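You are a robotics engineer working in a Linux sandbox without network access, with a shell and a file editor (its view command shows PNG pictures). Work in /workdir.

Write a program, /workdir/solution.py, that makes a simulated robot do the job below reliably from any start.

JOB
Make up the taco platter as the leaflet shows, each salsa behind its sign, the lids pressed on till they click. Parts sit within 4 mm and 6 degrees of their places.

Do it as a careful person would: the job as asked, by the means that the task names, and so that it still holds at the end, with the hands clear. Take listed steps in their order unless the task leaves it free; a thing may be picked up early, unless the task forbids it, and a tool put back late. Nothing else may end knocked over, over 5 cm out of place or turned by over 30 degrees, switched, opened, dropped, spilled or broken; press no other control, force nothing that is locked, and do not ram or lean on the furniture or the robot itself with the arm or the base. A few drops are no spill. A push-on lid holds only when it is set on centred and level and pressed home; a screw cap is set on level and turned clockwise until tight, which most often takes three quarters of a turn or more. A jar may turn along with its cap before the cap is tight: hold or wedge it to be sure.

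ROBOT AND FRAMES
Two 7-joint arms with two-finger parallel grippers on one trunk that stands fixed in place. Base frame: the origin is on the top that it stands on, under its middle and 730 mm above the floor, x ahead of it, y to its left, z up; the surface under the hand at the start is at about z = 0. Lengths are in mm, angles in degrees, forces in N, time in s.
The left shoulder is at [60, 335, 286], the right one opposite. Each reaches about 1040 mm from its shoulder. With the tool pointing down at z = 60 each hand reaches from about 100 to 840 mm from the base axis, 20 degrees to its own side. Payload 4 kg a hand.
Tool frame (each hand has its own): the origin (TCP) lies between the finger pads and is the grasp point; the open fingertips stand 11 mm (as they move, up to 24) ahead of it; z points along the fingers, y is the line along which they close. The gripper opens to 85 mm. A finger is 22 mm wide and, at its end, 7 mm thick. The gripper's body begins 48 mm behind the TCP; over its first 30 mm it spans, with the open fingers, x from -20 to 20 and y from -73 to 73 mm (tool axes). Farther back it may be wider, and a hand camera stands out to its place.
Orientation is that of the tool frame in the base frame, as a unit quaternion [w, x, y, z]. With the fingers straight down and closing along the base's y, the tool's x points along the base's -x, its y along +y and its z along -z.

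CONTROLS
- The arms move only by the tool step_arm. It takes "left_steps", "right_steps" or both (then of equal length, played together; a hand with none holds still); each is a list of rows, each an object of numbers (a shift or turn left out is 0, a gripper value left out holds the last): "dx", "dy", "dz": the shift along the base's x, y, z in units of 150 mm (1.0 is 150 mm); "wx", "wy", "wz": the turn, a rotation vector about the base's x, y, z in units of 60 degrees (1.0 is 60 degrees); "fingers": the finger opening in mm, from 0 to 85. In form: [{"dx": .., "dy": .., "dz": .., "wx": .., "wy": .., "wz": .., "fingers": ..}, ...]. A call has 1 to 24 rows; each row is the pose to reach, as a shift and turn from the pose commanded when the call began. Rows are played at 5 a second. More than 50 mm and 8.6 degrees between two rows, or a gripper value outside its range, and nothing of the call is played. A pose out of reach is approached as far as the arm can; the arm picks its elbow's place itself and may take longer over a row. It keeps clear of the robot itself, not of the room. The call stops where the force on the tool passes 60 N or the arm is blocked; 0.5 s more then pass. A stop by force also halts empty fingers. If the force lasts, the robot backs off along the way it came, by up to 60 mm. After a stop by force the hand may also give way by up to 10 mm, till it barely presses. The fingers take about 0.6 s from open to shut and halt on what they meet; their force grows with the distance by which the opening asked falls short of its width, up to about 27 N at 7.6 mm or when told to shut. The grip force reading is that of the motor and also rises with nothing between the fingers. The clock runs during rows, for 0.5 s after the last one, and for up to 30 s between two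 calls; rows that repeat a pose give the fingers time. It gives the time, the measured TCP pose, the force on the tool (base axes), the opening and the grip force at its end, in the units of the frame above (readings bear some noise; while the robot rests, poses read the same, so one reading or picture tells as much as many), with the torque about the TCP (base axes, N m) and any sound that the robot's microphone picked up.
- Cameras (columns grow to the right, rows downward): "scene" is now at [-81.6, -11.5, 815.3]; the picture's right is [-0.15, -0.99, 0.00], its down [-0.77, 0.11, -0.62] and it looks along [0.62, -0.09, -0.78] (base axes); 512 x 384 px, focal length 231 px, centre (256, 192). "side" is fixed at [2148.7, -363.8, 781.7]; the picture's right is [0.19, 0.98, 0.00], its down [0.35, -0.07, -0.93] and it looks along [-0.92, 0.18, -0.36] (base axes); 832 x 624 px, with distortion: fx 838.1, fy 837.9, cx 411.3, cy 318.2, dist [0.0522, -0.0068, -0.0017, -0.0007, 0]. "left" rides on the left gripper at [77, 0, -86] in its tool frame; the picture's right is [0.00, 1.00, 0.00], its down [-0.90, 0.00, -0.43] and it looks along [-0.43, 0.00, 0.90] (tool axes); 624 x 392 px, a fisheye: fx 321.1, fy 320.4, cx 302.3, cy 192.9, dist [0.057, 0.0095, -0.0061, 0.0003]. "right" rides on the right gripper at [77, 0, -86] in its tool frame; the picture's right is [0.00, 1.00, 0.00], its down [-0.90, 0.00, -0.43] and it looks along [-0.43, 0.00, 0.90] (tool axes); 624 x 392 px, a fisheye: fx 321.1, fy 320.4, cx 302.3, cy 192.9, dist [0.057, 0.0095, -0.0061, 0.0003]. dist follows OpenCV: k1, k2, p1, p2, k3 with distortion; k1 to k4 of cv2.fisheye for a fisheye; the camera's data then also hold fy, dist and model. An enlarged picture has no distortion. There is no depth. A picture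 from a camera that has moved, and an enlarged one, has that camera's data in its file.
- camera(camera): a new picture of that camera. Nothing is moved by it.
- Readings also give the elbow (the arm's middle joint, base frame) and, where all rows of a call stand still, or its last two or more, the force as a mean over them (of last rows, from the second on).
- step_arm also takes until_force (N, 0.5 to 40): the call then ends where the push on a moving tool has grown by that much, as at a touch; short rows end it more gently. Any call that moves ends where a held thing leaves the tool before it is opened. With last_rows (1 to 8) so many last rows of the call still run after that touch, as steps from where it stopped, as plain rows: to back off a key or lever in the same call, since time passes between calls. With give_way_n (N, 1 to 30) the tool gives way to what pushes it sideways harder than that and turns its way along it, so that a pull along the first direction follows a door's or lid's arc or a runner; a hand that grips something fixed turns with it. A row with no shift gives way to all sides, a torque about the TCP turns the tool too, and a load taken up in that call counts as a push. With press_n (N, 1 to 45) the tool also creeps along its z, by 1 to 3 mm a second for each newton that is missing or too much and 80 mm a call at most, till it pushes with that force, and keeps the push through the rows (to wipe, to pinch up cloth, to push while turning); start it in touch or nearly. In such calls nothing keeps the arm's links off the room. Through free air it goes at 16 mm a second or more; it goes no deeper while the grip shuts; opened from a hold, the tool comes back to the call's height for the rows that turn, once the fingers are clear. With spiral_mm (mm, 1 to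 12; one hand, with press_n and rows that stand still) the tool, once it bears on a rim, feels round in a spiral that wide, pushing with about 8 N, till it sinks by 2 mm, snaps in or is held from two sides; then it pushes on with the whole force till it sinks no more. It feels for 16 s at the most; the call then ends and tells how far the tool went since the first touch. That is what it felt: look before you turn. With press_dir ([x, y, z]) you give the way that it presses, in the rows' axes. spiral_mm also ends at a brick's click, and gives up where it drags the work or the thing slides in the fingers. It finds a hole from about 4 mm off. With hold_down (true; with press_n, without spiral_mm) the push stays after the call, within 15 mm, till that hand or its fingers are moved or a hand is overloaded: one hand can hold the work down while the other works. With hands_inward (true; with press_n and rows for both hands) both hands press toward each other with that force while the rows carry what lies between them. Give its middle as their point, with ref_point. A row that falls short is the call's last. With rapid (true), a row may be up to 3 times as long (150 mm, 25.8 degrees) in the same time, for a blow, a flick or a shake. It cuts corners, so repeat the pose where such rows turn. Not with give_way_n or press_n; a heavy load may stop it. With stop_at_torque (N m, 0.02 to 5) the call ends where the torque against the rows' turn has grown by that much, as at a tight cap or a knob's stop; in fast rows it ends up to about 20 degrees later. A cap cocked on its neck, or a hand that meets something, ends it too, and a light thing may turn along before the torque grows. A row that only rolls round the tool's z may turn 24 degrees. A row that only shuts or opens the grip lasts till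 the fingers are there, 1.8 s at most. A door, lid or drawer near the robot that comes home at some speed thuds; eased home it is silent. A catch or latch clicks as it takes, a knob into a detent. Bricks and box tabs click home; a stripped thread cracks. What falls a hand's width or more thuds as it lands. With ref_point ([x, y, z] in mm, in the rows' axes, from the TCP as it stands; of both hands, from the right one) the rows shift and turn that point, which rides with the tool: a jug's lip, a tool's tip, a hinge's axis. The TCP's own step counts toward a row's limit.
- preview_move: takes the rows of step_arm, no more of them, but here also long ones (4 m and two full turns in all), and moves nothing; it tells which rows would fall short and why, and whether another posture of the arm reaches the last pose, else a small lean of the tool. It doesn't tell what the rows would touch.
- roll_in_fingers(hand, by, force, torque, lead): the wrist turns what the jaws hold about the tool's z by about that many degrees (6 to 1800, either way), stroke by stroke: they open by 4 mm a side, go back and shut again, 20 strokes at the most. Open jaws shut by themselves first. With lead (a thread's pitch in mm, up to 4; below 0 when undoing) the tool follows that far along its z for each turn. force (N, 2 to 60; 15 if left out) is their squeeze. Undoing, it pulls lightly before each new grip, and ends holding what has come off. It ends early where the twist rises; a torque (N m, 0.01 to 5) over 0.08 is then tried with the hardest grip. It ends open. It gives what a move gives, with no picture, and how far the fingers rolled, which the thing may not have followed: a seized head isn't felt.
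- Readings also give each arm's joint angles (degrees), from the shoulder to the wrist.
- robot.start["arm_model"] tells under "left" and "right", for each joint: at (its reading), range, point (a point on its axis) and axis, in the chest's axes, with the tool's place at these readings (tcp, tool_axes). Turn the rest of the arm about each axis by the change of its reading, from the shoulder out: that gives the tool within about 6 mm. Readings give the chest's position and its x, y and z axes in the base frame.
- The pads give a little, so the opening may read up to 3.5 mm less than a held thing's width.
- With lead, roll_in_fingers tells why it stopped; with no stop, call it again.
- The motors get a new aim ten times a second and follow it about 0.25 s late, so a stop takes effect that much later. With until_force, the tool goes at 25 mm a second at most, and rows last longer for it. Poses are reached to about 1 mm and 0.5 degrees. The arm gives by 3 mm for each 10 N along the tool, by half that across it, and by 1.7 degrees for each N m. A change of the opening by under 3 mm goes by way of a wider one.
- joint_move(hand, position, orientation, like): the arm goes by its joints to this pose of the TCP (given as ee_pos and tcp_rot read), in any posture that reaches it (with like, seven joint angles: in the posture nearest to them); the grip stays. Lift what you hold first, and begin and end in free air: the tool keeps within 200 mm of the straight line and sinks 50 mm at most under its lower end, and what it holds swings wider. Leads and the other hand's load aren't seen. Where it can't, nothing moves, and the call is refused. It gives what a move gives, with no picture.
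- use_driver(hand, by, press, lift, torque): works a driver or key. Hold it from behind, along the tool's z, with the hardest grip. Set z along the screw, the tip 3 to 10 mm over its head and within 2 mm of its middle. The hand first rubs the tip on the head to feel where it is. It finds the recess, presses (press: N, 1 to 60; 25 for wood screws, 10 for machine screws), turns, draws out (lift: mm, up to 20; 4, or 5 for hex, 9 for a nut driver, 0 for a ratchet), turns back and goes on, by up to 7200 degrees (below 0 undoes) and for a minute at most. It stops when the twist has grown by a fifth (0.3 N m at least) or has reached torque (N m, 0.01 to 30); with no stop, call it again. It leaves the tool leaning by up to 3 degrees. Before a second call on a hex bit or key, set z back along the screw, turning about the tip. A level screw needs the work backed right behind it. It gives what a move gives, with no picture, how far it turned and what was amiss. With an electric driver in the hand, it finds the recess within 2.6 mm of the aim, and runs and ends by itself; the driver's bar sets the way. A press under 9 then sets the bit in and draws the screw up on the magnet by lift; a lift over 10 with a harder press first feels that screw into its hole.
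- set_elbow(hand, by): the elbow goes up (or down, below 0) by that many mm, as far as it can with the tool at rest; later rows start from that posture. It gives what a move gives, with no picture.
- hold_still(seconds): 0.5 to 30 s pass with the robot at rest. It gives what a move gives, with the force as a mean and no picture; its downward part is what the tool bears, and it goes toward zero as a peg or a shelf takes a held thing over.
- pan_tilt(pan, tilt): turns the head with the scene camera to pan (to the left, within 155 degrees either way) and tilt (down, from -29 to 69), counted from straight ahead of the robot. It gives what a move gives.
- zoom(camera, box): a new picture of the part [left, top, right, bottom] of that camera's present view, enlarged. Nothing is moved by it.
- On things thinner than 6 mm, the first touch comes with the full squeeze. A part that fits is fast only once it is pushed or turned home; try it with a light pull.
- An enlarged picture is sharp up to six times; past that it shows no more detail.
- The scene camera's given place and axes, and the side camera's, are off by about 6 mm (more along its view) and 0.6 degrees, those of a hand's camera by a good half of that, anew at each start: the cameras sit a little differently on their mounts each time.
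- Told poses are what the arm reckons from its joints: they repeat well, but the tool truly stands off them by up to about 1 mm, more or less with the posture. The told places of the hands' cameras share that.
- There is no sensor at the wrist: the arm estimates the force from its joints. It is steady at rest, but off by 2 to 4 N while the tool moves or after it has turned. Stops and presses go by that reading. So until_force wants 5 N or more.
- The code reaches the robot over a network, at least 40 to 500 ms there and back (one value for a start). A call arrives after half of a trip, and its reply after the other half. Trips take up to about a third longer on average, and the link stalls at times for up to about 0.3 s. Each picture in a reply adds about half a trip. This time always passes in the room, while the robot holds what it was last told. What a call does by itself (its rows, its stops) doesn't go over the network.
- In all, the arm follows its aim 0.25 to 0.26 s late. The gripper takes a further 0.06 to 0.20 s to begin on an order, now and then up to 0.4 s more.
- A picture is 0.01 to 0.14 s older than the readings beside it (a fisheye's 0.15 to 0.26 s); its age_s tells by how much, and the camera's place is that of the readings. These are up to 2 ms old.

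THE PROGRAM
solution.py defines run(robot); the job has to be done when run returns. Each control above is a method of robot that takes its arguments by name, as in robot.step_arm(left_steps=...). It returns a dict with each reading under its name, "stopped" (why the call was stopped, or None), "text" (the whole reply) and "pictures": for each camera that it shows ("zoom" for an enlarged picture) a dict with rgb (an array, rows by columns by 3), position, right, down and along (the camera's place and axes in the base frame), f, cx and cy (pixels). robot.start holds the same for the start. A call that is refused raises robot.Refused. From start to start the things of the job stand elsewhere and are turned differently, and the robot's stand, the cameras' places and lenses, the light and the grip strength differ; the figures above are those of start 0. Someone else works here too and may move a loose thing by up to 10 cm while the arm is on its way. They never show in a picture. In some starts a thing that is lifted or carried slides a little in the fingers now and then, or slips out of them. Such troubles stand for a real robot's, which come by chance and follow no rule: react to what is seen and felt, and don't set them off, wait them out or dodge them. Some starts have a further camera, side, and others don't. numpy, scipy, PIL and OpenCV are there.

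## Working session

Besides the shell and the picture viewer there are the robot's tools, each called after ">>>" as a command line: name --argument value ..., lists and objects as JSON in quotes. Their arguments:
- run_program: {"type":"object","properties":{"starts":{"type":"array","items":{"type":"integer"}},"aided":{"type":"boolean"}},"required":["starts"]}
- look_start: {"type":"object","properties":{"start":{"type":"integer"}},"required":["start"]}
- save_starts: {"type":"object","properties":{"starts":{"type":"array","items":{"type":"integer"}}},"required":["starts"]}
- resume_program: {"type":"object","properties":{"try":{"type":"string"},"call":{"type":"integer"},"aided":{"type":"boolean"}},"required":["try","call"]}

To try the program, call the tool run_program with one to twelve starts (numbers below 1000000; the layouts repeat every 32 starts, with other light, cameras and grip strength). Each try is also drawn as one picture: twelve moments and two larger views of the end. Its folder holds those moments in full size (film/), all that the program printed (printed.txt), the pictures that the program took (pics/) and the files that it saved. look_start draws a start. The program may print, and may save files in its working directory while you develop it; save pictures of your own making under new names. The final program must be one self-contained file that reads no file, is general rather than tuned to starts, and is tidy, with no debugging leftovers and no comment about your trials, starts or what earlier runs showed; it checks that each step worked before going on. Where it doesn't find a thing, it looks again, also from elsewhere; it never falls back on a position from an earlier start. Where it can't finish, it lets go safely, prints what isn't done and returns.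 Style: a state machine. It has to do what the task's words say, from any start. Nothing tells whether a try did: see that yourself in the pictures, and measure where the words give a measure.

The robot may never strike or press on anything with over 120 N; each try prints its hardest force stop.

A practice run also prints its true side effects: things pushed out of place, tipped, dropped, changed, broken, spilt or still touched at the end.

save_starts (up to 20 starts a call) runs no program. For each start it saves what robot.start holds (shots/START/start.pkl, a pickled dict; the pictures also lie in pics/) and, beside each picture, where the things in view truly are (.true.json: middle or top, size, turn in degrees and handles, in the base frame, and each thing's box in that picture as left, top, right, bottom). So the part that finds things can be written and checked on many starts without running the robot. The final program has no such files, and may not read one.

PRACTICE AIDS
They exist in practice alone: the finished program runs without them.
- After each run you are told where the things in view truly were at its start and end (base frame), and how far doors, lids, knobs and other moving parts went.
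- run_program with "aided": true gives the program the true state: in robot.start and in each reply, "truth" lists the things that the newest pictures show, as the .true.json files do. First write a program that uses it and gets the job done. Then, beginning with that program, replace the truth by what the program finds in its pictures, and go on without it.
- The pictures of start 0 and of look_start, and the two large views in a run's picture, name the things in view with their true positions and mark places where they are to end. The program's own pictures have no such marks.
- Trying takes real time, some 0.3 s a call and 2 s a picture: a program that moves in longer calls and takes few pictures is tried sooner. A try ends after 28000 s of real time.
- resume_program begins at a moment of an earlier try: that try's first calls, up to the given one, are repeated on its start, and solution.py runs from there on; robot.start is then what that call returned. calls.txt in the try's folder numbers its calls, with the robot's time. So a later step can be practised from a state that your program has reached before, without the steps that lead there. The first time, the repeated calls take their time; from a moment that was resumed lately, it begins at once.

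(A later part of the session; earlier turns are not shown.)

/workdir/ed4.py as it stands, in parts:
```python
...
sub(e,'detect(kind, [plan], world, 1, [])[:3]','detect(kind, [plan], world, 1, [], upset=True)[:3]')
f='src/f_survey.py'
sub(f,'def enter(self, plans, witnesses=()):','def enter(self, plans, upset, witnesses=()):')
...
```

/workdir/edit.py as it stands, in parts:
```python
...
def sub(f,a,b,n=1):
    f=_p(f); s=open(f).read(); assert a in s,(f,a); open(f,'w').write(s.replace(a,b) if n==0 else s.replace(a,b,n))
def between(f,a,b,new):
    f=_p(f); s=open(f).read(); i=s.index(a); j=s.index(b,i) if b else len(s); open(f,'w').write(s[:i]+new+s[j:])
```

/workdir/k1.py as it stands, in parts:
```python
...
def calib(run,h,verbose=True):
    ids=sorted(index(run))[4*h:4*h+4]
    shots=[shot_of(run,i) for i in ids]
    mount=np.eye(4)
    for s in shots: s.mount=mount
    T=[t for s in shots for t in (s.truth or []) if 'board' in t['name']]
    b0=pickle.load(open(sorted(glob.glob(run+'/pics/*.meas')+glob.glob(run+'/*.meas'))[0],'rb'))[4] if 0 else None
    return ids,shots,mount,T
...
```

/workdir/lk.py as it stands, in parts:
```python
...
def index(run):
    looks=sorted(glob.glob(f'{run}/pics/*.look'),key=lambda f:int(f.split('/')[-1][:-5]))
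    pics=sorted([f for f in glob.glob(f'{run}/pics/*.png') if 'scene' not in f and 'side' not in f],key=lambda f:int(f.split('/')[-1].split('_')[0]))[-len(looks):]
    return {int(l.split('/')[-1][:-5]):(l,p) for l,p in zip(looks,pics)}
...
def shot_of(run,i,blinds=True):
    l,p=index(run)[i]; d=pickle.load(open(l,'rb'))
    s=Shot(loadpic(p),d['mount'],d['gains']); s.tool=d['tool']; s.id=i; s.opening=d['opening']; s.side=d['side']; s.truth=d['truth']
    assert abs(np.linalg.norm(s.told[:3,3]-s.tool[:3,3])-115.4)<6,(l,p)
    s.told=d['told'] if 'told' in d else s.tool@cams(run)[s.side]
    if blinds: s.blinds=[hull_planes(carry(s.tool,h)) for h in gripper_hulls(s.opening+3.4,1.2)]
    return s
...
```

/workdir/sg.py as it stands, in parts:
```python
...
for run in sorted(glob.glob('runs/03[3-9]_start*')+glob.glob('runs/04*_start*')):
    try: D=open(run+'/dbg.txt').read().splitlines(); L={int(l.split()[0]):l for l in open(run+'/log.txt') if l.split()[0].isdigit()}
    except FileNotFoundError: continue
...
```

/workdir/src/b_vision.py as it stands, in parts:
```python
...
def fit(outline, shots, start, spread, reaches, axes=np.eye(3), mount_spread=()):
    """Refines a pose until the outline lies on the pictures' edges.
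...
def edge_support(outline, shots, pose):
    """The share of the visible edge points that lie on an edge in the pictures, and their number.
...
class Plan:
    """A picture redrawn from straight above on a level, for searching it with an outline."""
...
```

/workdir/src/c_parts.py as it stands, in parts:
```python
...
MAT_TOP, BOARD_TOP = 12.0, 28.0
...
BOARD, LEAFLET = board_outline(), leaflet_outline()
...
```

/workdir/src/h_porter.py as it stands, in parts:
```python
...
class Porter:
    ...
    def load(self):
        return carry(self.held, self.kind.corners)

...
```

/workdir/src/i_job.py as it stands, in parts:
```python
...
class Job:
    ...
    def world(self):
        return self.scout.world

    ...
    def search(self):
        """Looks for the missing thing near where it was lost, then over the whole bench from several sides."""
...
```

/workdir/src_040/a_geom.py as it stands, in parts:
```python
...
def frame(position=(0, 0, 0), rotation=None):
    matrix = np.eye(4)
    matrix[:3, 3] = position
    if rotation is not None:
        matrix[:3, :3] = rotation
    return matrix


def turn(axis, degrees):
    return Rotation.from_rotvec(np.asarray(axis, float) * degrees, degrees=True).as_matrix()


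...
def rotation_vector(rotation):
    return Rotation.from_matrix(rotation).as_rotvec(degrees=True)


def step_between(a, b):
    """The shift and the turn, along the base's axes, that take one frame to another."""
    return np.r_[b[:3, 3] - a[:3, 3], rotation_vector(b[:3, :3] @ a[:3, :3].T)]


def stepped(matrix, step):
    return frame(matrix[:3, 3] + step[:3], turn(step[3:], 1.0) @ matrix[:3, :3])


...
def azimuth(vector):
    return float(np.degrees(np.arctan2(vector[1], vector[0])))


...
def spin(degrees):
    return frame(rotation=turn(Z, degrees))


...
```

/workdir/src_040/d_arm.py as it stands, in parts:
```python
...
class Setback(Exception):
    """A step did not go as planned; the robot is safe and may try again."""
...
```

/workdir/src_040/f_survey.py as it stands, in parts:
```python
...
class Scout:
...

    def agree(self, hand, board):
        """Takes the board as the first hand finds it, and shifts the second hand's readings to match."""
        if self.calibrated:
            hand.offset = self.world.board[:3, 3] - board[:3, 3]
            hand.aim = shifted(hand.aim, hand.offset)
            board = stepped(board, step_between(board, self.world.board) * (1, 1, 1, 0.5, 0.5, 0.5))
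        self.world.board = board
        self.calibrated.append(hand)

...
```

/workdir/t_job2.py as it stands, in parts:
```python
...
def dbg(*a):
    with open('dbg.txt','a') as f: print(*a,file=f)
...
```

```bash
cd /workdir && cat > k2.py <<'EOF'
from k1 import *
import time
run=sys.argv[1]
ids,shots,mount,T=calib(run,1)
true=frame(np.r_[T[0]['centre'][:2],28],turn(Z,0))
rng=np.random.default_rng(0)
for c in [(0.48,0.5,0.15)]+list(rng.normal(0,1,(8,3))*(1.5,1.5,.3)):
    wb=frame(true[:3,3]+(c[0],c[1],0),turn(Z,c[2]))
    for k,shot in enumerate(shots[:2]):
        mount[:]=np.eye(4); t=time.time()
        plan=Plan(shot,wb[:3,3],220.0,BOARD_TOP)
        for sc,_,start in itertools.islice(plan.search(BOARD,[spin(c[2]+k) for k in range(-4,5)],30),1):
            board=fit(BOARD,shots,start,(8,8,0.1,0.02,0.02,2),(8,6,5,4,3,2,2,1.2,1,0.8),mount_spread=(3,3,3,.4,.4,.4))
            print(k,'%.2f'%sc,'start',step_between(true,start)[[0,1,5]],'board',step_between(true,board)[[0,1,5]],'mount',np.r_[mount[:3,3],rotation_vector(mount[:3,:3])],'%.2f'%edge_support(BOARD,shots,board)[0],'%.1fs'%(time.time()-t))
EOF
python k2.py runs/043_start19; sed -n 1,349p src/e_world.py
```

```text
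0 0.54 start [-3.52  5.5  -0.85] board [-2.02  0.58 -0.75] mount [-0.1  -1.62  5.3  -0.19 -0.36  0.81] 0.81 0.6s
1 0.42 start [2.48 5.5  1.15] board [0.12 0.45 0.17] mount [ 1.47  0.2   6.13 -0.12  0.03 -0.02] 0.97 0.6s
0 0.53 start [-3.81  4.8  -0.81] board [-2.03  0.57 -0.75] mount [-0.11 -1.61  5.31 -0.19 -0.36  0.81] 0.81 0.6s
1 0.42 start [2.19 4.8  1.19] board [0.12 0.44 0.17] mount [ 1.47  0.2   6.13 -0.12  0.03 -0.02] 0.97 0.6s
0 0.52 start [-0.84  4.2   0.11] board [0.12 0.43 0.16] mount [ 1.49  0.2   6.13 -0.12  0.03 -0.01] 0.97 0.6s
1 0.42 start [2.16 4.2  1.11] board [0.12 0.44 0.16] mount [ 1.47  0.2   6.13 -0.12  0.03 -0.02] 0.97 0.6s
0 0.52 start [-2.04  6.42 -0.21] board [-2.03  0.59 -0.75] mount [-0.12 -1.62  5.31 -0.19 -0.36  0.81] 0.81 0.6s
1 0.43 start [3.96 3.42 0.79] board [0.13 0.43 0.16] mount [ 1.48  0.2   6.13 -0.12  0.02 -0.01] 0.97 0.6s
0 0.52 start [0.1  4.07 0.01] board [0.12 0.43 0.16] mount [ 1.49  0.19  6.13 -0.12  0.02 -0.01] 0.97 0.6s
1 0.44 start [3.1  4.07 1.01] board [0.12 0.44 0.16] mount [ 1.48  0.19  6.13 -0.12  0.03 -0.01] 0.97 0.6s
0 0.52 start [-4.49  4.67 -0.37] board [-2.04  0.58 -0.75] mount [-0.12 -1.61  5.31 -0.19 -0.36  0.81] 0.81 0.6s
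1 0.42 start [1.51 4.67 0.63] board [0.12 0.44 0.16] mount [ 1.48  0.2   6.13 -0.12  0.03 -0.01] 0.97 0.6s
0 0.52 start [-5.1   4.18 -1.09] board [-2.02  0.57 -0.76] mount [-0.09 -1.62  5.31 -0.19 -0.36  0.81] 0.81 0.6s
1 0.43 start [3.9  4.18 0.91] board [0.13 0.43 0.16] mount [ 1.48  0.19  6.13 -0.12  0.03 -0.01] 0.97 0.6s
0 0.52 start [2.62 6.56 1.96] board [0.1  0.46 0.17] mount [ 1.45  0.2   6.13 -0.12  0.03 -0.02] 0.97 0.6s
1 0.44 start [ 2.62  3.56 -0.04] board [0.14 0.42 0.15] mount [ 1.49  0.19  6.13 -0.12  0.02 -0.01] 0.97 0.6s
0 0.52 start [-4.95  4.   -0.89] board [-2.03  0.57 -0.75] mount [-0.1  -1.61  5.31 -0.19 -0.36  0.81] 0.81 0.6s
1 0.42 start [-1.95  4.   -0.89] board [0.13 0.42 0.15] mount [ 1.5   0.2   6.13 -0.12  0.02 -0.01] 0.97 0.6s


# ---------------------------------------------------------------- the bench and what is on it

# Extents about the board's middle: (x from, x to), (y from, y to).
BENCH = ((-430.0, 160.0), (-575.0, 548.0))
MAT = ((-240.0, 130.0), (-470.0, 465.0))
COUNTER_Y, COUNTER_TOP = 564.0, 175.0
AREAS = [(x, y) for y in (-370.0, 0.0, 360.0) for x in (-250.0, 10.0)]
AREA_HALF = np.array([175.0, 215.0])
REACHES = (6, 5, 4, 3, 2, 1.5, 1, 1)


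class Solid:
    """A convex obstacle. `slack` is how much nearer than usual the fingers may come to it."""

    def __init__(self, planes, corners, slack=0.0):
        self.planes, self.slack = planes, slack
        self.low, self.high = corners.min(0), corners.max(0)

    @classmethod
    def around(cls, corners, slack=0.0):
        return cls(hull_planes(corners), corners, slack)


def clearance(solids, balls, enough=40.0):
    """The smallest gap between the balls (x, y, z, radius) and the solids, up to `enough`."""
    least = enough
    for solid in solids:
        outside = np.maximum(solid.low - balls[:, :3], balls[:, :3] - solid.high).max(1) - balls[:, 3]
        near = outside < least - solid.slack
        if near.any():
            gaps = (balls[near, :3] @ solid.planes[:, :3].T + solid.planes[:, 3]).max(1) - balls[near, 3]
            least = min(least, float(np.maximum(gaps, outside[near]).min()) + solid.slack)
    return least


def carry_balls(matrix, balls):
    return np.column_stack([carry(matrix, balls[:, :3]), balls[:, 3]])


def gripper_solids(tool, *openings):
    """A gripper with its wrist and its camera, as an obstacle for the other."""
    hulls = [hull for opening in openings for hull in gripper_hulls(opening, 0.0)]
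    hulls += [drum_corners([(46, -310), (46, -75)]), box_corners((30, 102), (-48, 48), (-124, -84))]
    return [Solid.around(carry(tool, hull)) for hull in hulls]


class Thing:
    """A loose part: where it was last seen, where it was last set down, and the place that it fills."""

    def __init__(self, kind, pose):
        self.kind, self.pose = kind, pose
        self.seat = self.place = None

    @property
    def middle(self):
        return carry(self.pose, self.kind.middle)

    @property
    def tilt(self):
        return angle_between(self.pose[:3, 2], Z)

    @property
    def foot(self):
        return float(carry(self.pose, self.kind.corners)[:, 2].min())

    def fall(self, kind):
        """Takes a thing that has tipped over as one of a fallen kind."""
        self.kind, self.pose, self.seat = kind, kind.like(self.pose), None
        return self

    def fallen_forms(self):
        """A copy of it for each fallen kind that suits how it lies."""
        forms = [Thing(self.kind, self.pose).fall(kind) for kind in FALLEN if kind.proper is self.kind]
        return [form for form in forms if self.tilt > 25 and form.tilt < 50]

    def restore(self):
        if isinstance(self.kind, Fallen):
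            self.kind, self.pose, self.seat = self.kind.proper, self.pose @ self.kind.own, None

    def surroundings(self, margin):
        corners = carry(self.pose, self.kind.corners)
        return np.vstack([corners + margin * way for way in (X, -X, Y, -Y)])

    def solids(self):
        moved = inverse(self.pose)
        return [Solid(planes @ moved, carry(self.pose, hull)) for planes, hull in zip(self.kind.planes, self.kind.hulls)]


class World:
    """What is known of the bench, and the ways through the air above it."""

    def __init__(self, board):
        self.board = board
        self.leaflet = None
        self.things = []
        self.holders = []
        self.doubts = []
        self.other_hand = []

    def forget(self, thing):
        """Strikes a thing off, and remembers that it could not be taken where it seemed to be."""
        if thing in self.things:
            self.things.remove(thing)
            self.doubts.append(thing.middle)

    def note_holders(self):
        """Remembers the holders in which the signs stand on the mat, since they stay behind."""
        for thing in self.things:
            if thing.kind in SIGNS.values() and thing.tilt < 15 and self.level_under(thing.middle) == MAT_TOP:
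                holder = frame((*thing.pose[:2, 3], MAT_TOP), turn(Z, azimuth(thing.pose[:3, 0])))
                self.holders.append(Solid.around(carry(holder, box_corners((-6.5, 6.5), (-30, 30), (0, SLOT_HEIGHT)))))

    def on_board(self, x, y, z=0.0):
        return self.board @ frame((x, y, z))

    def on_bench(self, x, y, height=0.0):
        return carry(self.board, (x, y, height - BOARD_TOP))

    def level_under(self, point, margin=0.0):
        """The height of what a thing rests on at a point, with the mat taken as wider by a margin."""
        x, y, _ = carry(inverse(self.board), point)
        if abs(x) < 110 and abs(y) < 170:
            return BOARD_TOP
        return MAT_TOP if all(low - margin < value < high + margin for value, (low, high) in zip((x, y), MAT)) else 0.0

    def fixtures(self):
        def block(x, y, z, slack=0.0):
            return Solid.around(carry(self.board, box_corners(x, y, np.array(z) - BOARD_TOP)), slack)

        solids = [block((-900, BENCH[0][1]), BENCH[1], (-40, 0), 3.0),
                  block(*MAT, (-40, MAT_TOP), 3.0),
                  block((-110, 110), (-170, 170), (-40, BOARD_TOP), 3.0),
                  block((SLOT_X - 6.5, SLOT_X + 6.5), (-142, 142), (0, BOARD_TOP + SLOT_HEIGHT)),
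                  block((-1200, 900), (-900, BENCH[1][0]), (-40, 1500), -4.0),
                  block((-1200, 260), (COUNTER_Y, 1200), (-40, COUNTER_TOP), -4.0),
                  block((-1200, 260), (COUNTER_Y + 45, 1200), (-40, COUNTER_TOP + 100), -4.0)]
        if self.leaflet is None:
            solids.append(block((-520, -300), (-330, 330), (0, 265)))
        else:
            card = carry(self.leaflet, box_corners((0,), (-212, 212), (0, 300)))
            solids.append(Solid.around(np.vstack([card, card * (1, 1, 0) - (0, 0, 5)]), -4.0))
        return solids

    def movables(self, *ignored):
        return self.other_hand + [solid for thing in self.things if thing not in ignored for solid in thing.solids()]

    def solids(self, *ignored):
        return self.fixtures() + self.holders + self.movables(*ignored)

    def vacant(self, thing, solids):
        """Whether a thing would lie on the bench with its core clear of the solids."""
        x, y, _ = carry(inverse(self.board), thing.middle)
        level = self.level_under(thing.middle, 8.0)
        rise, berth = (16, 1) if level == BOARD_TOP else (12, 9)
        foot = max(thing.foot, level)
        core = [(foot + rise, berth), (max(foot + rise, thing.middle[2]), berth), (foot + thing.middle[2] - thing.foot, -3)]
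        solids = [solid for solid in solids if solid not in self.holders]
        free = clearance(solids, np.array([(*thing.middle[:2], z, radius) for z, radius in core], float)) > 0
        return free and BENCH[0][0] < x < BENCH[0][1] and BENCH[1][0] < y < BENCH[1][1]

    def masked(self, shot, *ignored):
        """The shot with the known things, apart from the ignored ones, as blinds."""
        shot = copy.copy(shot)
        shot.blinds = shot.blinds + [solid.planes for solid in self.movables(*ignored)]
        return shot

    def travel(self, hand, goal, fingers=None, load=None, ignored=()):
        """Takes the tool to a pose, with the elbow up and the joints unwound for a long way."""
        hand.lift_elbow()
        if hand.wound and np.linalg.norm(goal[:2, 3] - hand.tool[:2, 3]) > 130:
            self.unwind(hand, fingers, load, ignored)
        self.glide(hand, goal, fingers, load, ignored)
        hand.lift_elbow()

    def unwind(self, hand, *burden):
        """Takes the tool high over the bench, or straight up where the joints forbid that, and into the plain posture."""
        bearing = -hand.outward * np.clip(-hand.outward * hand.bearing(hand.tool), 10, 40)
        try:
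            self.glide(hand, hand.raised(bearing, 345), *burden)
        except Setback:
            hand.play(hand.through([shifted(hand.tool, max(370 - hand.tool[2, 3], 1) * Z)], 20.0))
        hand.lift_elbow()
        for inward, reach in ((15, 420), (25, 460), (5, 440), (35, 400)):
            with contextlib.suppress(Setback):
                if hand.wound and hand.tool[2, 3] > 250:
                    hand.unwind(hand.raised(-hand.outward * inward, reach))

    def glide(self, hand, goal, fingers, load, ignored):
        """Takes the tool to a pose by the lowest clear way. `load` is points held, in the tool frame."""
        start, solids = hand.tool, self.solids(*ignored)
        body = np.vstack([gripper_balls(opening) for opening in {hand.opening, hand.opening if fingers is None else fingers}])
        if load is not None:
            body = np.vstack([body, np.column_stack([load, np.zeros(len(load))])])

        def room(poses):
            return clearance(solids, np.vstack([part for pose in poses for part in (carry_balls(pose, body), hand.arm_balls(pose))]))

        if room([goal]) < -5:
            raise Setback(f"no room for the {hand.side} hand")
        wanted = min(10.0, room([start]) - 1, room([goal]) - 1)
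        limit = max(1.0, hand.strain(start), hand.strain(goal)) + 0.1
        x, y, _ = carry(inverse(self.board), (start[:3, 3] + goal[:3, 3]) / 2)
        open_air = self.on_bench(np.clip(x, -140, -40), np.clip(y, -400, 400), min(start[2, 3], goal[2, 3]))
        detours = [[], [frame(start[:3, 3], goal[:3, :3])], [frame(goal[:3, 3], start[:3, :3])],
                   [frame(open_air, start[:3, :3]), frame(open_air, goal[:3, :3])]]
        best = (-np.inf, None)
        for lift, detour in sorted(itertools.product((0, 15, 30, 50, 75, 105, 140, 190, 260), range(4)),
                                   key=lambda option: option[0] + 35 * option[1]):
            level = min(start[2, 3], goal[2, 3]) + lift
            way = [shifted(pose, max(level - pose[2, 3], 0) * Z) for pose in [start] + detours[detour] + [goal]] + [goal]
            way = [pose for before, pose in zip([start] + way, way) if not np.allclose(before, pose, atol=1e-3)] or [goal]
            poses = hand.through(way, 20.0)
            merit = min(room(poses), wanted) - 40 * max(0.0, max(hand.strain(pose) for pose in poses) - limit)
            best = max(best, (merit, way), key=lambda option: option[0])
            if merit >= wanted:
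                break
        if room(hand.through(best[1], 20.0)) < min(wanted, 0.0) - 2:
            raise Setback(f"no clear way for the {hand.side} hand")
        hand.move(*best[1], fingers=fingers)

    def vantage(self, hand, target, distance, yaws=None, leans=(-12, 0, 12, 24, 36), above=9.0, like=None):
        """The handiest clear tool pose from which the camera sees a point, turned `like` the present one or another."""
        solids, body, like = self.solids(), gripper_balls(85.0), hand.tool if like is None else like
        yaws = lean_and_yaw(like[:3, :3])[1] + np.arange(-180, 180, 20) if yaws is None else yaws

        def cost(option):
            pose, lean = option
            turning = abs(hand.twist(pose) - hand.twist(like))
            room = clearance(solids, np.vstack([carry_balls(pose, body), hand.arm_balls(pose)]))
            return (100 * max(0.0, hand.strain(pose) - 0.6) + 2 * max(0.0, 25 - room) + 0.1 * turning + 0.1 * abs(lean)
                    + 0.3 * max(0.0, 14 - hand.slope(pose)))

        return min(((hand.viewpoint(target, distance, yaw, lean, above), lean) for yaw in yaws for lean in leans), key=cost)[0]


def find_board(shots):
    """The board's rough pose: the best fit of its rectangle to the wood colour in a picture."""
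    cell, best = 4.0, (0.0, None)
    x, y = np.meshgrid(np.arange(200, 1000, cell), np.arange(-600, 600, cell), indexing="ij")
    for shot in shots:
        pixels = shot.project(np.stack([x, y, np.full_like(x, BOARD_TOP)], -1))
        rgb, seen = shot.sample(pixels, 0.7), shot.holds(pixels)
        grey = np.median(rgb[seen], axis=0)
        wood = np.float32(has_colour(rgb / grey * 128, "wood") & seen)
        for yaw in np.arange(-20, 21, 2.0):
            grid = np.stack(np.meshgrid(*[np.arange(-60, 61) * cell] * 2, indexing="ij"), -1)
            outside = (np.abs(grid @ turn(Z, yaw)[:2, :2]) - (110, 170)).max(-1)
            kernel = np.float32((outside <= 0) * 1.0 - (outside > 0) * (outside < 30))
            score = cv2.filter2D(wood, -1, kernel / (outside <= 0).sum(), borderType=cv2.BORDER_CONSTANT)
            at = np.unravel_index(np.argmax(score), score.shape)
            if score[at] > best[0]:
                best = (score[at], frame((x[at], y[at], BOARD_TOP), turn(Z, yaw)))
    return best[1] if best[0] > 0.45 else None


def balance(shot, world):
    """Colour gains that make the mat around the board a middle grey."""
    ring = [world.on_bench(-130, y, MAT_TOP) for y in range(-200, 201, 25)]
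    ring += [world.on_bench(x, y, MAT_TOP) for x in range(-110, 111, 20) for y in (-195, 190)]
    ring = np.array(ring)[unblocked(shot, np.array(ring))]
    return np.median(shot.sample(shot.project(ring), 1.5), axis=0) if len(ring) > 8 else None


def judge(kind, shots, pose):
    """How well the pictures bear out a thing at a pose; above zero it counts as seen."""
    edges, count = edge_support(kind.outline, shots, pose)
    if count < 24:
        return -1.0
    return edges - kind.least_support - 1.5 * max(0.0, 0.7 - colour_support(kind.outline, shots, pose))


def settle(kind, shots, start, world):
    """Fits a thing that rests somewhere, preferring it level on the bench. Returns its merit and its pose."""
    free = fit(kind.outline, shots, start, (8, 8, 6, 10, 10, 6), REACHES)
    tilt, nearest = angle_between(free[:3, 2], Z), min((0.0, MAT_TOP, BOARD_TOP), key=lambda z: abs(z - free[2, 3]))
    options = [(0.14 if tilt < 7 and abs(free[2, 3] - nearest) < 7 else 0.04, free)]
    if tilt < 25:
        top = carry(free, kind.height * Z)
        sight, expected = top - shots[-1].camera[:3, 3], world.level_under(top)
        for level in {expected, nearest}:
            foot = top + sight * (level + kind.height - top[2]) / sight[2] - kind.height * Z
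            if abs(level - free[2, 3]) < 18:
                pose = frame(foot, turn_between(free[:3, 2], Z) @ free[:3, :3])
                options.append((0.06 * (level != expected), fit(kind.outline, shots, pose, (8, 8, 0.5, 0.3, 0.3, 6), REACHES[2:])))
    doubt, merit, pose = max(((doubt, judge(kind, shots, pose), pose) for doubt, pose in options),
                             key=lambda option: option[1] - option[0])
    return merit - min(doubt, 0.04), kind.righted(pose, shots[-1])


def detect(kind, plans, world, count, solids, upset):
    """The likeliest things of a kind that the plans show clear of the solids, as (merit, pose)."""
    found = []
    for tilt in kind.tilts(upset):
        searches = [plan.search(kind.outline, kind.attitudes(tilt), min(0.6 * kind.radius, 25)) for plan in plans]
        starts = ((shot, start) for _, shot, start in heapq.merge(*searches, key=lambda option: -option[0])
                  if world.vacant(Thing(kind, start), solids))
        found += [settle(kind, [shot], start, world) for shot, start in itertools.islice(starts, 2 * count + 2)]
    found = [(merit, pose) for merit, pose in found if merit > 0 and -12 < Thing(kind, pose).foot < 90]
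    return sorted(found, key=lambda option: -option[0])


def measure(thing, shots, world):
    """Finds a thing anew close to where it is thought to be; the last picture has to show it. Returns the merit."""
    kind, shots = thing.kind, [world.masked(shot, thing) for shot in shots]
    options = [settle(kind, shots, thing.pose, world)]
    for rock in kind.rocks if thing.seat is not None else ():
        start = thing.seat @ frame(rotation=turn(Y, rock))
        pose = fit(kind.outline, shots, start, kind.sway, REACHES[2:] if rock else (8,) + REACHES, thing.seat[:3, :3])
        options.append((judge(kind, shots, pose) + 0.1, pose))
    if max(merit for merit, _ in options) < 0.2:
        plan = Plan(shots[-1], thing.middle, kind.radius + 35, thing.foot)
        options += [settle(kind, shots, pose, world) for _, pose in detect(kind, [plan], world, 1, [], upset=True)[:3]]
    merit, pose = max(options, key=lambda option: option[0])
    if min(merit + 0.1 * (len(shots) > 1), judge(kind, shots[-1:], pose) + 0.05) < 0:
        raise Setback(f"the {kind.title} is not seen where it was")
    thing.pose = kind.turned_like(pose, thing.pose)
    return merit


def find_leaflet(shot, world):
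    """The leaflet's pose and its order of salsas, or None where they cannot be made out."""
    def posed(x, y, yaw):
        return frame(world.on_bench(x, y, 3.0), world.board[:3, :3] @ turn(Z, yaw) @ turn(Y, -LEAFLET_LEAN))

    grey = cv2.GaussianBlur(shot.rgb.mean(2), (0, 0), 2.0)
    offsets = LEAFLET.inward * np.sign(LEAFLET.tint[:, :1]) * 7.0
    shifts = np.array([(x, y, 0) for x in np.arange(-420, -200, 7.0) for y in np.arange(-200, 201, 7.0)])
    options = []
    for yaw in np.arange(-30, 31, 3.0):
        light, dark = (shot.project(carry(posed(0, 0, yaw), LEAFLET.point + way * offsets)
                                    + (shifts @ world.board[:3, :3].T)[:, None]).astype(np.float32) for way in (1, -1))
        step = cv2.remap(grey, light, None, cv2.INTER_LINEAR) - cv2.remap(grey, dark, None, cv2.INTER_LINEAR)
        score = (np.clip(step, -40, 40) * (shot.holds(light) & shot.holds(dark))).mean(1)
        options.append((score.max(), yaw, shifts[np.argmax(score)]))
    for _, yaw, shift in sorted(options, key=lambda option: -option[0])[:3]:
        pose = fit(LEAFLET, [shot], posed(shift[0], shift[1], yaw), (15, 15, 2, 0.3, 1, 5), (14, 10, 7, 5, 3, 2, 2))
        cups = carry(pose, DRAWN_CUPS)
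        if edge_support(LEAFLET, [shot], pose)[0] < 0.4 or not unblocked(shot, cups).all():
            continue
        colours = shot.sample(shot.project(cups), 1.5)
        colours /= colours.sum(1, keepdims=True)
        inks = np.array([(0.52, 0.26, 0.22), (0.33, 0.44, 0.23), (0.48, 0.34, 0.18), (0.34, 0.34, 0.32)])
        gaps = np.linalg.norm(colours[:, None] - inks, axis=2)
        places, salsas = linear_sum_assignment(gaps)
        if gaps[places, salsas].max() < 0.11:
            return pose, [SALSAS[k] for k in salsas]
    return None
```

```bash
cd /workdir && cat > ed5.py <<'EOF'
from edit import *
between('f_survey','''        for shot in shots:
            plan = Plan(shot, world.board[:3, 3], 220.0, BOARD_TOP)''','''    def agree(self, hand, board):''','''        support, board, mount = fit_mount(shots, world.board)
        if support < 0.5:
            raise Setback(f"the {hand.side} camera could not make out the board")
        hand.mount[:] = mount
        self.agree(hand, frame(np.r_[board[:2, 3], BOARD_TOP], turn(Z, azimuth(board[:3, 0]))))

''')
sub('e_world','''def balance(shot, world):''','''def fit_mount(shots, near):
    """Fits the board and the shots' shared camera mount from several guesses. Returns the best (support, board, mount)."""
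    attitudes = [spin(azimuth(near[:3, 0]) + k) for k in range(-4, 5)]
    searches = [Plan(shot, near[:3, 3], 220.0, BOARD_TOP).search(BOARD, attitudes, 30) for shot in shots]
    starts = [start for search in searches for _, _, start in itertools.islice(search, 1)]
    mount, options = shots[0].mount, []
    for start in starts + [near]:
        board = fit(BOARD, shots, start, (8, 8, 0.1, 0.02, 0.02, 2), (8, 6, 5, 4, 3, 2, 2, 1.2, 1, 0.8),
                    mount_spread=(3, 3, 3, 0.4, 0.4, 0.4))
        options.append((edge_support(BOARD, shots, board)[0], board, mount.copy()))
        mount[:] = np.eye(4)
    return max(options, key=lambda option: option[0])


def balance(shot, world):''')
EOF
cat edit.py; python ed5.py; sed -n 44,66p src/f_survey.py; nproc
cat > k3.py <<'EOF'
from k1 import *
import time,re
from multiprocessing import Pool
def one(run):
    out=[]
    try:
      for h in (0,1):
        ids,shots,mount,T=calib(run,h)
        if len({s.side for s in shots})>1: return run+' mixed'
        later=shot_of(run,[i for i in sorted(index(run))[8:] if pickle.load(open(index(run)[i][0],'rb'))['side']==shots[0].side][0]).mount
        line=[l for l in open(run+'/dbg.txt') if l.startswith('  board')][0]
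        b=[float(v) for v in re.search(r'\[(.*?)\]',line).group(1).split()]
        if not T: return run+' notruth'
        true=frame(np.r_[T[0]['centre'][:2],28],turn(Z,T[0]['yaw']-90))
        near=stepped(true,np.random.default_rng(h).normal(0,1,6)*(6,6,0,0,0,1.5)) if h==0 else true
        t=time.time(); sup,board,m=fit_mount(shots,near)
        out.append('%.2f %s dm %s %.0fs'%(sup,step_between(true,board)[[0,1,5]].round(1),step_between(later,m).round(1),time.time()-t))
    except Exception as e: out.append(repr(e))
    return run[5:]+' '+' | '.join(out)
runs=[r for r in sorted(glob.glob('runs/03[3-9]_*')+glob.glob('runs/04*_*')) if os.path.exists(r+'/dbg.txt') and glob.glob(r+'/ck_*')]
with Pool(4) as p:
    for l in p.imap(one,runs): print(l,flush=True)
EOF
sed -i '1a import os' k3.py; OMP_NUM_THREADS=1 timeout 400 python k3.py 2>&1 | tr -s ' ' | cut -c1-170
```

```text
import os
def _p(f): return f if os.path.exists(f) else 'src/'+f+'.py'
def sub(f,a,b,n=1):
    f=_p(f); s=open(f).read(); assert a in s,(f,a); open(f,'w').write(s.replace(a,b) if n==0 else s.replace(a,b,n))
def between(f,a,b,new):
    f=_p(f); s=open(f).read(); i=s.index(a); j=s.index(b,i) if b else len(s); open(f,'w').write(s[:i]+new+s[j:])
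        """Makes room for a hand by parking the other."""
        if self.working is not hand:
            self.park(next(other for other in self.rig.hands.values() if other is not hand))
            self.working = hand

    def calibrate(self, hand):
        """Finds how the camera truly sits on the hand, from views of the board all round."""
        self.engage(hand)
        world, out, shots = self.world, hand.outward, []
        for x, y, yaw, lean in ((-120, 150, -135, 0), (-70, -10, -75, 0), (-140, -40, -10, 18), (-90, 190, 55, 0)):
            pose = frame(world.on_bench(x, out * y, 245), aimed(out * yaw, lean))
            while hand.strain(pose) > 0.5 and np.linalg.norm(pose[:2, 3] - hand.shoulder[:2]) > 450:
                pose = shifted(pose, -10 * heading(hand.bearing(pose)))
            world.travel(hand, pose, fingers=85)
            shots.append(hand.look(carry(world.board, box_corners((-115, 115), (-175, 175), (0,)))))
        greys = [grey for grey in (balance(shot, world) for shot in shots) if grey is not None]
        if greys:
            hand.gains = hand.gains * 128 / np.median(greys, axis=0)
        support, board, mount = fit_mount(shots, world.board)
        if support < 0.5:
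            raise Setback(f"the {hand.side} camera could not make out the board")
        hand.mount[:] = mount
        self.agree(hand, frame(np.r_[board[:2, 3], BOARD_TOP], turn(Z, azimuth(board[:3, 0]))))
2
035_start113 0.96 [ 0.9 -0. 0.4] dm [-0. -0. -0. 0. 0. -0.] 6s | 0.96 [ 0.8 -0. 0.5] dm [-0. 0. 0. 0. 0. -0.] 5s
035_start120 0.97 [0.5 0.8 0.2] dm [-0. 0. 0. 0. -0. 0.] 4s | 0.96 [-0.2 0.8 0.2] dm [-0. -0. -0. -0. 0. -0.] 5s
runs/036_start116 notruth
runs/036_start121 notruth
runs/036_start122 notruth
runs/036_start123 notruth
runs/036_start127 notruth
runs/036_start145 notruth
037_start113 0.97 [ 0.7 -0.1 0.4] dm [ 0. 0. 0. 0. -0. 0.] 5s | 0.96 [ 0.8 -0. 0.4] dm [ 0. 0. -0. -0. -0. 0.] 5s
037_start116 0.97 [-0.1 0.1 0.1] dm [-0. 0. 0. 0. 0. -0.] 5s | 0.98 [-0.8 0.3 0.2] dm [ 0. -0. -0. -0. -0. 0.] 5s
037_start120 0.97 [0.5 0.8 0.2] dm [-0. 0. 0. 0. -0. 0.] 5s | 0.96 [-0.2 0.8 0.2] dm [-0. -0. -0. 0. 0. -0.] 5s
037_start123 0.87 [-1.1 1.4 0.2] dm [-0. -0. -0. -0. 0. -0.] 5s | 0.97 [-0.2 0.8 0.1] dm [ 0. -0. -0. 0. -0. 0.] 5s
037_start72 0.94 [ 1.2 -0.9 -0.1] dm [ 0. 0. 0. 0. -0. 0.] 6s | 0.98 [ 0.4 -0.5 -0.2] dm [-0. 0. 0. -0. 0. -0.] 7s
037_start73 0.96 [0.5 0.6 0.2] dm [-0. -0. -0. 0. 0. -0.] 6s | 0.96 [0.1 0.5 0.1] dm [-0.1 0. 0. -0. 0. -0. ] 6s
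039_start130 0.94 [-0.7 -0.4 -0.1] dm [-0. -0. -0. 0. 0. -0.] 7s | 0.96 [-0.4 0.6 0. ] dm [-0. 0. 0. -0. 0. -0.] 7s
039_start133 0.96 [-0.5 -1.1 0.1] dm [-0. 0. -0. 0. 0. -0.] 7s | 0.97 [-0.2 -0.7 0.2] dm [ 0. 0. 0. 0. 0. -0.] 7s
039_start136 0.95 [ 0.7 -0.3 -0.1] dm [-0. -0. -0. 0. 0. -0.] 5s | 0.98 [ 0.8 -0.4 -0.1] dm [ 0. 0. 0. 0. -0. 0.] 7s
039_start137 0.95 [ 0.3 -0.7 -0.1] dm [ 0. 0. 0. 0. 0. -0.] 7s | 0.96 [ 1.1 -1. -0.2] dm [-0. 0. 0. -0. 0. -0.] 7s
039_start138 0.96 [ 0.1 -0.4 -0.2] dm [ 0. 0. 0. -0. -0. 0.] 7s | 0.95 [0.3 0.7 0.1] dm [-0. -0. -0. -0. 0. -0.] 6s
039_start139 0.96 [-0.1 0.9 0.1] dm [ 0. 0. 0. -0. -0. 0.] 7s | 0.96 [-0.8 -0. 0. ] dm [-0. 0. 0. -0. 0. -0.] 7s
040_start10 0.97 [-0. -0. -0.1] dm [-0. -0. 0. -0. -0. 0.] 6s | 0.97 [0.1 0.7 0.1] dm [-0. 0. 0. 0. 0. -0.] 7s
040_start11 0.97 [-0.1 -0.2 -0.1] dm [-0. -0. -0. 0. 0. -0.] 7s | 0.98 [ 0.2 -0.3 -0. ] dm [ 0. -0. -0. 0. -0. 0.] 6s
040_start16 0.97 [-0.6 0.1 -0. ] dm [ 0. -0. 0. -0. -0. 0.] 6s | 0.98 [ 0.6 -0.9 -0.1] dm [ 0. -0. -0. 0. -0. 0.] 6s
040_start5 0.96 [-0.1 -1.3 0.2] dm [ 0. 0. 0. -0. -0. 0.] 7s | 0.96 [0.2 0.7 0.5] dm [ 0. -0. 0. 0. -0. 0.] 6s
040_start6 0.98 [-0.4 -1.4 -0.2] dm [-0. -0. -0. 0. 0. -0.] 7s | 0.98 [-0.2 0.1 0.1] dm [ 0. -0. -0. 0. -0. 0.] 6s
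040_start9 0.97 [0.8 0.4 0.1] dm [-0. 0. -0. 0. 0. -0.] 7s | 0.98 [ 1. -1.2 -0.2] dm [ 0. 0. 0. 0. -0. 0.] 6s
041_start13 0.96 [ 0.4 0.1 -0.2] dm [ 0. -0. -0. -0. -0. 0.] 5s | 0.98 [ 0.5 0.1 -0.1] dm [-0. 0. 0. -0. 0. -0.] 6s
041_start14 0.96 [-0. -0.5 -0.2] dm [-0. 0. -0. 0. 0. -0.] 5s | 0.95 [-0. -0.6 -0.1] dm [-0. 0. 0. 0. 0. -0.] 6s
041_start15 0.96 [0.9 1. 0.2] dm [-0. 0. 0. 0. 0. -0.] 6s | 0.97 [0.1 0.5 0.1] dm [ 0. -0. -0. -0. -0. 0.] 5s
041_start4 0.94 [ 0.5 -0.8 -0.2] dm [ 0. 0. 0. -0. -0. 0.] 6s | 0.97 [ 0.5 -0.7 -0.4] dm [ 0. -0. -0. -0. -0. 0.] 6s
041_start7 0.96 [0.8 0.8 0.1] dm [-0. 0. 0. 0. 0. -0.] 5s | 0.98 [-0.5 -0.3 0. ] dm [ 0. 0. 0. 0. 0. -0.] 7s
041_start8 0.96 [0.6 0.8 0. ] dm [-0. -0. -0. -0. 0. -0.] 6s | 0.94 [-0.4 1.7 0.4] dm [ 0. 0. 0. 0. -0. 0.] 7s
042_start146 0.94 [ 0.6 -0.1 -0.1] dm [ 0. 0. 0. 0. -0. 0.] 5s | 0.95 [0.3 0.2 0.1] dm [ 0. -0. -0. -0. -0. 0.] 7s
042_start147 0.97 [ 0.3 0.1 -0. ] dm [-0. -0. -0. 0. 0. -0.] 5s | 0.98 [-0.1 0.9 0.1] dm [ 0. 0. 0. 0. -0. 0.] 7s
042_start149 0.95 [ 0.2 -0.1 0.2] dm [ 0. -0. -0. -0. -0. 0.] 5s | 0.97 [-0.9 -0.1 0.2] dm [-0. 0. 0. -0. 0. -0.] 6s
042_start150 0.97 [0.4 0.2 0.1] dm [ 0. -0. 0. -0. -0. 0.] 6s | 0.97 [0. 0.4 0.1] dm [ 0. -0. -0. -0. 0. 0.] 6s
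042_start151 0.95 [ 0. -0.6 -0. ] dm [ 0. 0. 0. 0. -0. 0.] 6s | 0.98 [-0.1 0.3 0.1] dm [ 0. -0. -0. -0. -0. 0.] 6s
042_start152 0.97 [ 0.2 -0.4 -0.2] dm [-0. 0. 0. 0. 0. -0.] 6s | 0.98 [ 0.8 0.6 -0. ] dm [-0. 0. 0. 0. 0. -0.] 6s
043_start17 0.96 [-0.3 -0.8 0.2] dm [ 0. 0. 0. 0. -0. 0.] 6s | 0.97 [ 0.7 -0.3 0.3] dm [ 0. 0. 0. 0. -0. 0.] 7s
043_start18 0.97 [-0.6 -0.2 -0. ] dm [-0. -0. -0. 0. 0. -0.] 5s | 0.94 [-0.3 0.6 0.2] dm [-0. 0. 0. -0. 0. -0.] 6s
043_start19 0.97 [0.5 0.5 0.1] dm [ 0. 0. 0. 0. -0. 0.] 7s | 0.97 [0.2 0.4 0.1] dm [ 1.6 1.8 0.8 0.1 0.4 -0.8] 7s
043_start21 0.95 [-0.1 -0.6 0.1] dm [ 0. -0. 0. -0. -0. 0.] 7s | 0.98 [-0. 0.5 0.3] dm [-0. 0. 0. -0. 0. -0.] 5s
043_start22 0.97 [1. 1.2 0.3] dm [-0. -0. -0. 0. 0. -0.] 4s | 0.98 [-0.6 0.7 0.3] dm [ 0. -0. -0. 0. -0. 0.] 3s
043_start23 0.97 [0.8 1.1 0.2] dm [-0. 0. 0. 0. -0. 0.] 5s | 0.98 [-0.1 0.6 0.2] dm [ 0. -0. -0. -0. -0. 0.] 2s
```

```bash
cd /workdir && cat src/h_porter.py
```

```text
# ---------------------------------------------------------------- taking and placing

def misfit(thing, seat):
    """How far a thing is from a seat, as a share of what is accepted."""
    pose = thing.kind.turned_like(thing.pose, seat)
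    shift = np.linalg.norm(carry(pose, thing.kind.middle) - carry(seat, thing.kind.middle))
    return max(shift / 3.0, angle_apart(pose, seat) / 4.0)


class Porter:
    """Carries one thing to one place.

    `held` is the thing's pose in the tool frame while it is gripped; `skew` takes the board to where
    the arm finds it in its posture over the place.
    """

    def __init__(self, scout, thing, place, grip, failed):
        self.scout, self.world, self.hand = scout, scout.world, grip.hand
        self.thing, self.kind, self.place, self.grip, self.failed = thing, place.kind, place, grip, failed
        self.held = self.origin = self.seat = None
        self.skew = np.eye(4)

    @property
    def load(self):
        return carry(self.held, self.kind.corners)

    @property
    def holding(self):
        return self.held is not None and self.kind.width - self.kind.squeeze + 1.2 < self.hand.opening < self.kind.width + 4

    def replan(self):
        return plan_grip([self.hand], self.thing, self.place.pose(self.world), self.world.solids(self.thing), self.failed)

    def approach(self):
        """Measures the thing from two sides and ends above it, with the grip that suits it then."""
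        thing, kind, world, hand = self.thing, self.kind, self.world, self.hand
        if thing.kind is not kind:
            thing.fall(kind)
        self.scout.engage(hand)
        tool = thing.pose @ spin(self.grip.take_spin) @ self.grip.hold
        leans = np.clip(-lean_and_yaw(tool[:3, :3])[0][1], -10, 30) + np.array([0, -12, 12])
        world.travel(hand, world.vantage(hand, thing.middle, 190 + 0.6 * kind.radius, None, leans, 14.0, tool), fingers=85)
        far = hand.look(thing.surroundings(30))
        measure(thing, [far], world)
        for _ in range(3):
            grip = self.replan()
            if grip is None:
                raise Setback(f"the {kind.title} cannot be gripped as planned")
            self.grip, planned = grip, thing.pose
            hand.set_fingers(kind.width + 2 * grip.take_gap)
            world.travel(hand, over(thing.pose @ spin(grip.take_spin) @ grip.hold))
            measure(thing, [far, hand.look(thing.surroundings(15))], world)
            if misfit(thing, planned) < 2.5:
                break
        self.origin = thing.pose = thing.pose @ spin(grip.take_spin)

    def take(self):
        self.hand.move(over(self.thing.pose @ self.grip.hold))
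        self.close_on()
        self.rise(self.load)
        self.check_grip()

    def close_on(self):
        """Goes in gently, sees that the thing is between the fingers and grips it.

        For a flat thing it feels for the bench first, so that the closing fingertips brush it.
        """
        thing, kind, hand = self.thing, self.kind, self.hand
        goal = thing.pose @ self.grip.hold
        hand.feel(7.0, (goal, 5.0))
        if np.linalg.norm(step_between(goal, hand.tool)[:3]) > 3.5:
            raise Setback(f"the fingers met something at the {kind.title}")
        if kind.floor < 1:
            hand.trim(goal)
            hand.set_fingers(kind.width + 6)
            hand.feel(5.5, (shifted(goal, -6 * Z), 1.2))
            goal[2, 3] = max(hand.tool[2, 3] + 0.5, goal[2, 3] - 2.5)
        hand.trim(goal)
        shot = self.world.masked(hand.look(thing.surroundings(10)), thing)
        if edge_support(kind.outline, [shot], fit(kind.outline, [shot], thing.pose, (2, 2, 2, 2, 2, 2), (3, 2, 1.5, 1)))[0] < 0.25:
            raise Setback(f"the {kind.title} is not between the fingers")
        hand.set_fingers(kind.width - kind.squeeze)
        self.held = inverse(hand.tool) @ thing.pose
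        self.held[1, 3] = inverse(self.grip.hold)[1, 3]
        self.check_grip()

    def check_grip(self):
        if not self.holding:
            raise Setback(f"the {self.kind.title} is not in the grip")

    def rise(self, load=None):
        """Goes straight up till all is clear of the bench, or as far as the arm reaches."""
        hand = self.hand
        start, clear = hand.tool, shifted(hand.tool, 18 * Z)
        top = shifted(clear, max(1.0, over(start, load)[2, 3] - clear[2, 3]) * Z)
        limit = max(1.0, hand.strain(clear))
        hand.run(hand.between(start, clear, 7.0) + [pose for pose in hand.between(clear, top, 16.0) if hand.strain(pose) <= limit])

    def see_load(self, shot):
        """Finds how the thing sits in the fingers, in which it may have slid."""
        outline, start, axes = self.kind.gripped(self.hand.opening), shot.tool @ self.held, shot.tool[:3, :3]
        options = []
        for spread, reaches, doubt in (((0.6, 0.5, 0.5, 0.4, 0.5, 0.5), (1.5, 1, 1), 0.0),
                                       ((2, 0.5, 3, 1.0, 5, 1.0), (4, 3, 2, 1.5, 1, 1), 0.04),
                                       ((8, 0.5, 8, 1.0, 14, 1.0), (12, 10, 8, 6, 4, 3, 2, 1.5, 1, 1), 0.1)):
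            pose = fit(outline, [shot], start, spread, reaches, axes)
            options.append((edge_support(outline, [shot], pose)[0] - doubt, pose))
        support, pose = max(options, key=lambda option: option[0])
        if support < 0.25:
            raise Setback(f"the {self.kind.title} sits badly in the fingers")
        self.held, self.thing.pose = inverse(shot.tool) @ pose, pose

    def see_place(self, shots):
        """Finds the place anew from the board and its landmark, as this camera sees them from here."""
        world, landmark = self.world, self.place.landmark and self.place.landmark.thing

        def refit(outline, start, spread, *ignored):
            views = [world.masked(shot, self.thing, *ignored) for shot in shots]
            for view in views if self.kind is not LID else ():
                view.blinds += [solid.planes for solid in Thing(self.kind, view.tool @ self.held).solids()]
            pose = fit(outline, views, start, spread, (3, 2, 1.5, 1, 0.8))
            support, count = edge_support(outline, views, pose)
            return (pose if support > 0.25 else start), (support > 0.25 or count < 40)

        pose, seen = refit(BOARD, world.board, (2, 2, 0.7, 0.15, 0.15, 0.5))
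        self.skew = pose @ inverse(world.board)
        if landmark:
            pose, seen_too = refit(landmark.kind.outline, self.skew @ landmark.pose, (1.5, 1.5, 0.5, 0.15, 0.15, 0.4), landmark)
            seen = seen or seen_too
        if not seen and self.place.name != "stopover":
            raise Setback(f"the place of the {self.place.name} is not seen where it was")
        return pose @ self.place.offset

    def tool_for(self, seat, across=0.0):
        """The tool's pose when the thing is in a seat, or a little beside it."""
        return seat @ frame(across * X) @ inverse(self.held)

    def hover(self, across):
        """Brings the thing close above its seat, by what the camera shows of both."""
        thing, hand, shots = self.thing, self.hand, []
        for _ in range(4):
            self.check_grip()
            shots.append(hand.look(np.vstack([Thing(self.kind, pose).surroundings(45) for pose in (self.seat, hand.tool @ self.held)])))
            self.see_load(shots[-1])
            self.seat = self.see_place(shots[-2:]) @ spin(self.grip.put_spin)
            self.held = inverse(shots[-1].tool) @ self.kind.turned_like(thing.pose, self.seat)
            goal = shifted(self.tool_for(self.seat, across), (self.place.lip + 4) * Z)
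            off = np.linalg.norm(carry(shots[-1].tool, self.load) - carry(goal, self.load), axis=1).max()
            if off > 0.5:
                hand.move(goal, pace=15.0)
                hand.trim(goal)
            if off < 1.2:
                break

    def put(self):
        """Carries the thing over and lowers it until it is felt to rest in its seat."""
        hand, world = self.hand, self.world
        self.seat, hand.rig.sounds = self.place.pose(world) @ spin(self.grip.put_spin), ""
        world.travel(hand, over(self.tool_for(self.seat), self.load), load=self.load, ignored=[self.thing])
        for across in self.kind.gropes + (0.0, 0.0):
            self.hover(across)
            goal = self.tool_for(self.seat, across)
            hand.feel(5.5, (shifted(goal, 3 * Z), 3.0), (shifted(goal, -9 * Z), 1.2))
            self.check_grip()
            if self.clicked or hand.tool[2, 3] - goal[2, 3] < min(0.55 * self.place.lip, 6.0) and self.press_home(goal):
                return
            hand.move(shifted(goal, (self.place.lip + 4) * Z), pace=6.0)
        raise Setback(f"the {self.kind.title} does not go into its place")

    @property
    def clicked(self):
        """Whether a lid has been heard to snap onto its cup."""
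        return self.kind is LID and self.seat is not None and any(word in self.hand.rig.sounds for word in ("snap", "click"))

    def press_home(self, goal):
        """Presses a lid until it clicks; other things need no pressing."""
        if self.kind is not LID or self.place.landmark is None:
            return True
        for force in (8.0, 14.0, 22.0, 32.0):
            if not self.clicked:
                self.hand.feel(force, (shifted(goal, -(8 + 0.6 * force) * Z), 1.5))
        return self.clicked

    def let_go(self):
        hand = self.hand
        if self.held is not None:
            self.thing.pose, self.held = hand.tool @ self.held, None
            hand.set_fingers(max(hand.opening + 6, self.kind.width + 2 * self.grip.put_gap))
        self.rise()

    def release(self):
        """Lets go and returns whether the thing is seen to stay in its seat."""
        thing, hand = self.thing, self.hand
        self.let_go()
        thing.pose = thing.seat = self.kind.turned_like(self.seat, self.place.pose(self.world))
        if not self.clicked:
            measure(thing, [hand.look(thing.surroundings(25))], self.world)
        seated = misfit(thing, self.seat) < 1
        thing.pose, thing.seat = inverse(self.skew) @ thing.pose, inverse(self.skew) @ thing.seat
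        thing.restore()
        return seated

    def put_back(self):
        """Sets the thing down where it was taken."""
        if self.origin is None:
            raise Setback("it came from the other hand")
        hand = self.hand
        for goal in [self.tool_for(self.origin, across) for across in self.kind.gropes]:
            self.rise(self.load)
            self.world.travel(hand, over(goal), load=self.load, ignored=[self.thing])
            hand.trim(over(goal))
            hand.feel(5.5, (shifted(goal, 14 * Z), 5.0), (shifted(goal, -6 * Z), 2.0))
            if hand.tool[2, 3] - goal[2, 3] < 6 or not self.holding:
                break
        self.let_go()

    def set_down(self):
        """Lowers the thing onto whatever is under it."""
        hand = self.hand
        hand.feel(5.5, (shifted(hand.tool, -(carry(hand.tool, self.load)[:, 2].min() + 4) * Z), 4.0))
        self.let_go()


class Giver(Porter):
    """Picks up a fallen thing and hands it over, so that the other hand holds it the right way up."""

    def __init__(self, scout, thing, place, grip, failed, handover):
        super().__init__(scout, thing, place, grip, failed)
        self.kind, self.handover, self.taker = handover.kind, handover, None

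    def replan(self):
        return self.handover.pick(self.thing, self.failed)

    def present(self):
        """Holds the thing out to the other hand, and returns the grip for that hand."""
        for _ in range(2):
            self.see_load(self.hand.look(Thing(self.kind, self.hand.tool @ self.held).surroundings(25)))
            grip, tool = self.handover.catch(inverse(self.held))
            if grip is None:
                raise Setback(f"the {self.kind.title} cannot be handed over as it sits in the fingers")
            self.world.travel(self.hand, tool, load=self.load, ignored=[self.thing])
            self.check_grip()
        self.thing.pose = self.hand.tool @ self.held
        return grip

    def hand_over(self):
        """Has the other hand grip the thing; if that fails, that hand leaves again and this one still holds it."""
        thing, world, grip = self.thing, self.world, self.present()
        other = grip.hand
        thing.restore()
        thing.pose = thing.pose @ spin(grip.take_spin)
        taker = Porter(self.scout, thing, self.place, grip, self.failed)
        world.other_hand = gripper_solids(self.hand.tool, self.hand.opening + 3)
        try:
            world.travel(other, drawn_back(thing.pose @ grip.hold), fingers=taker.kind.width + 2 * grip.take_gap)
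            taker.close_on()
        except Setback:
            self.withdraw(taker)
            raise
        finally:
            world.other_hand = []
        return taker

    def withdraw(self, porter):
        """Opens one of the two hands and takes it away from the other."""
        porter.held = None
        porter.hand.set_fingers(porter.kind.width + 2 * Handover.GAP)
        porter.hand.move(drawn_back(porter.hand.tool), pace=12.0)
        self.scout.park(porter.hand)
```

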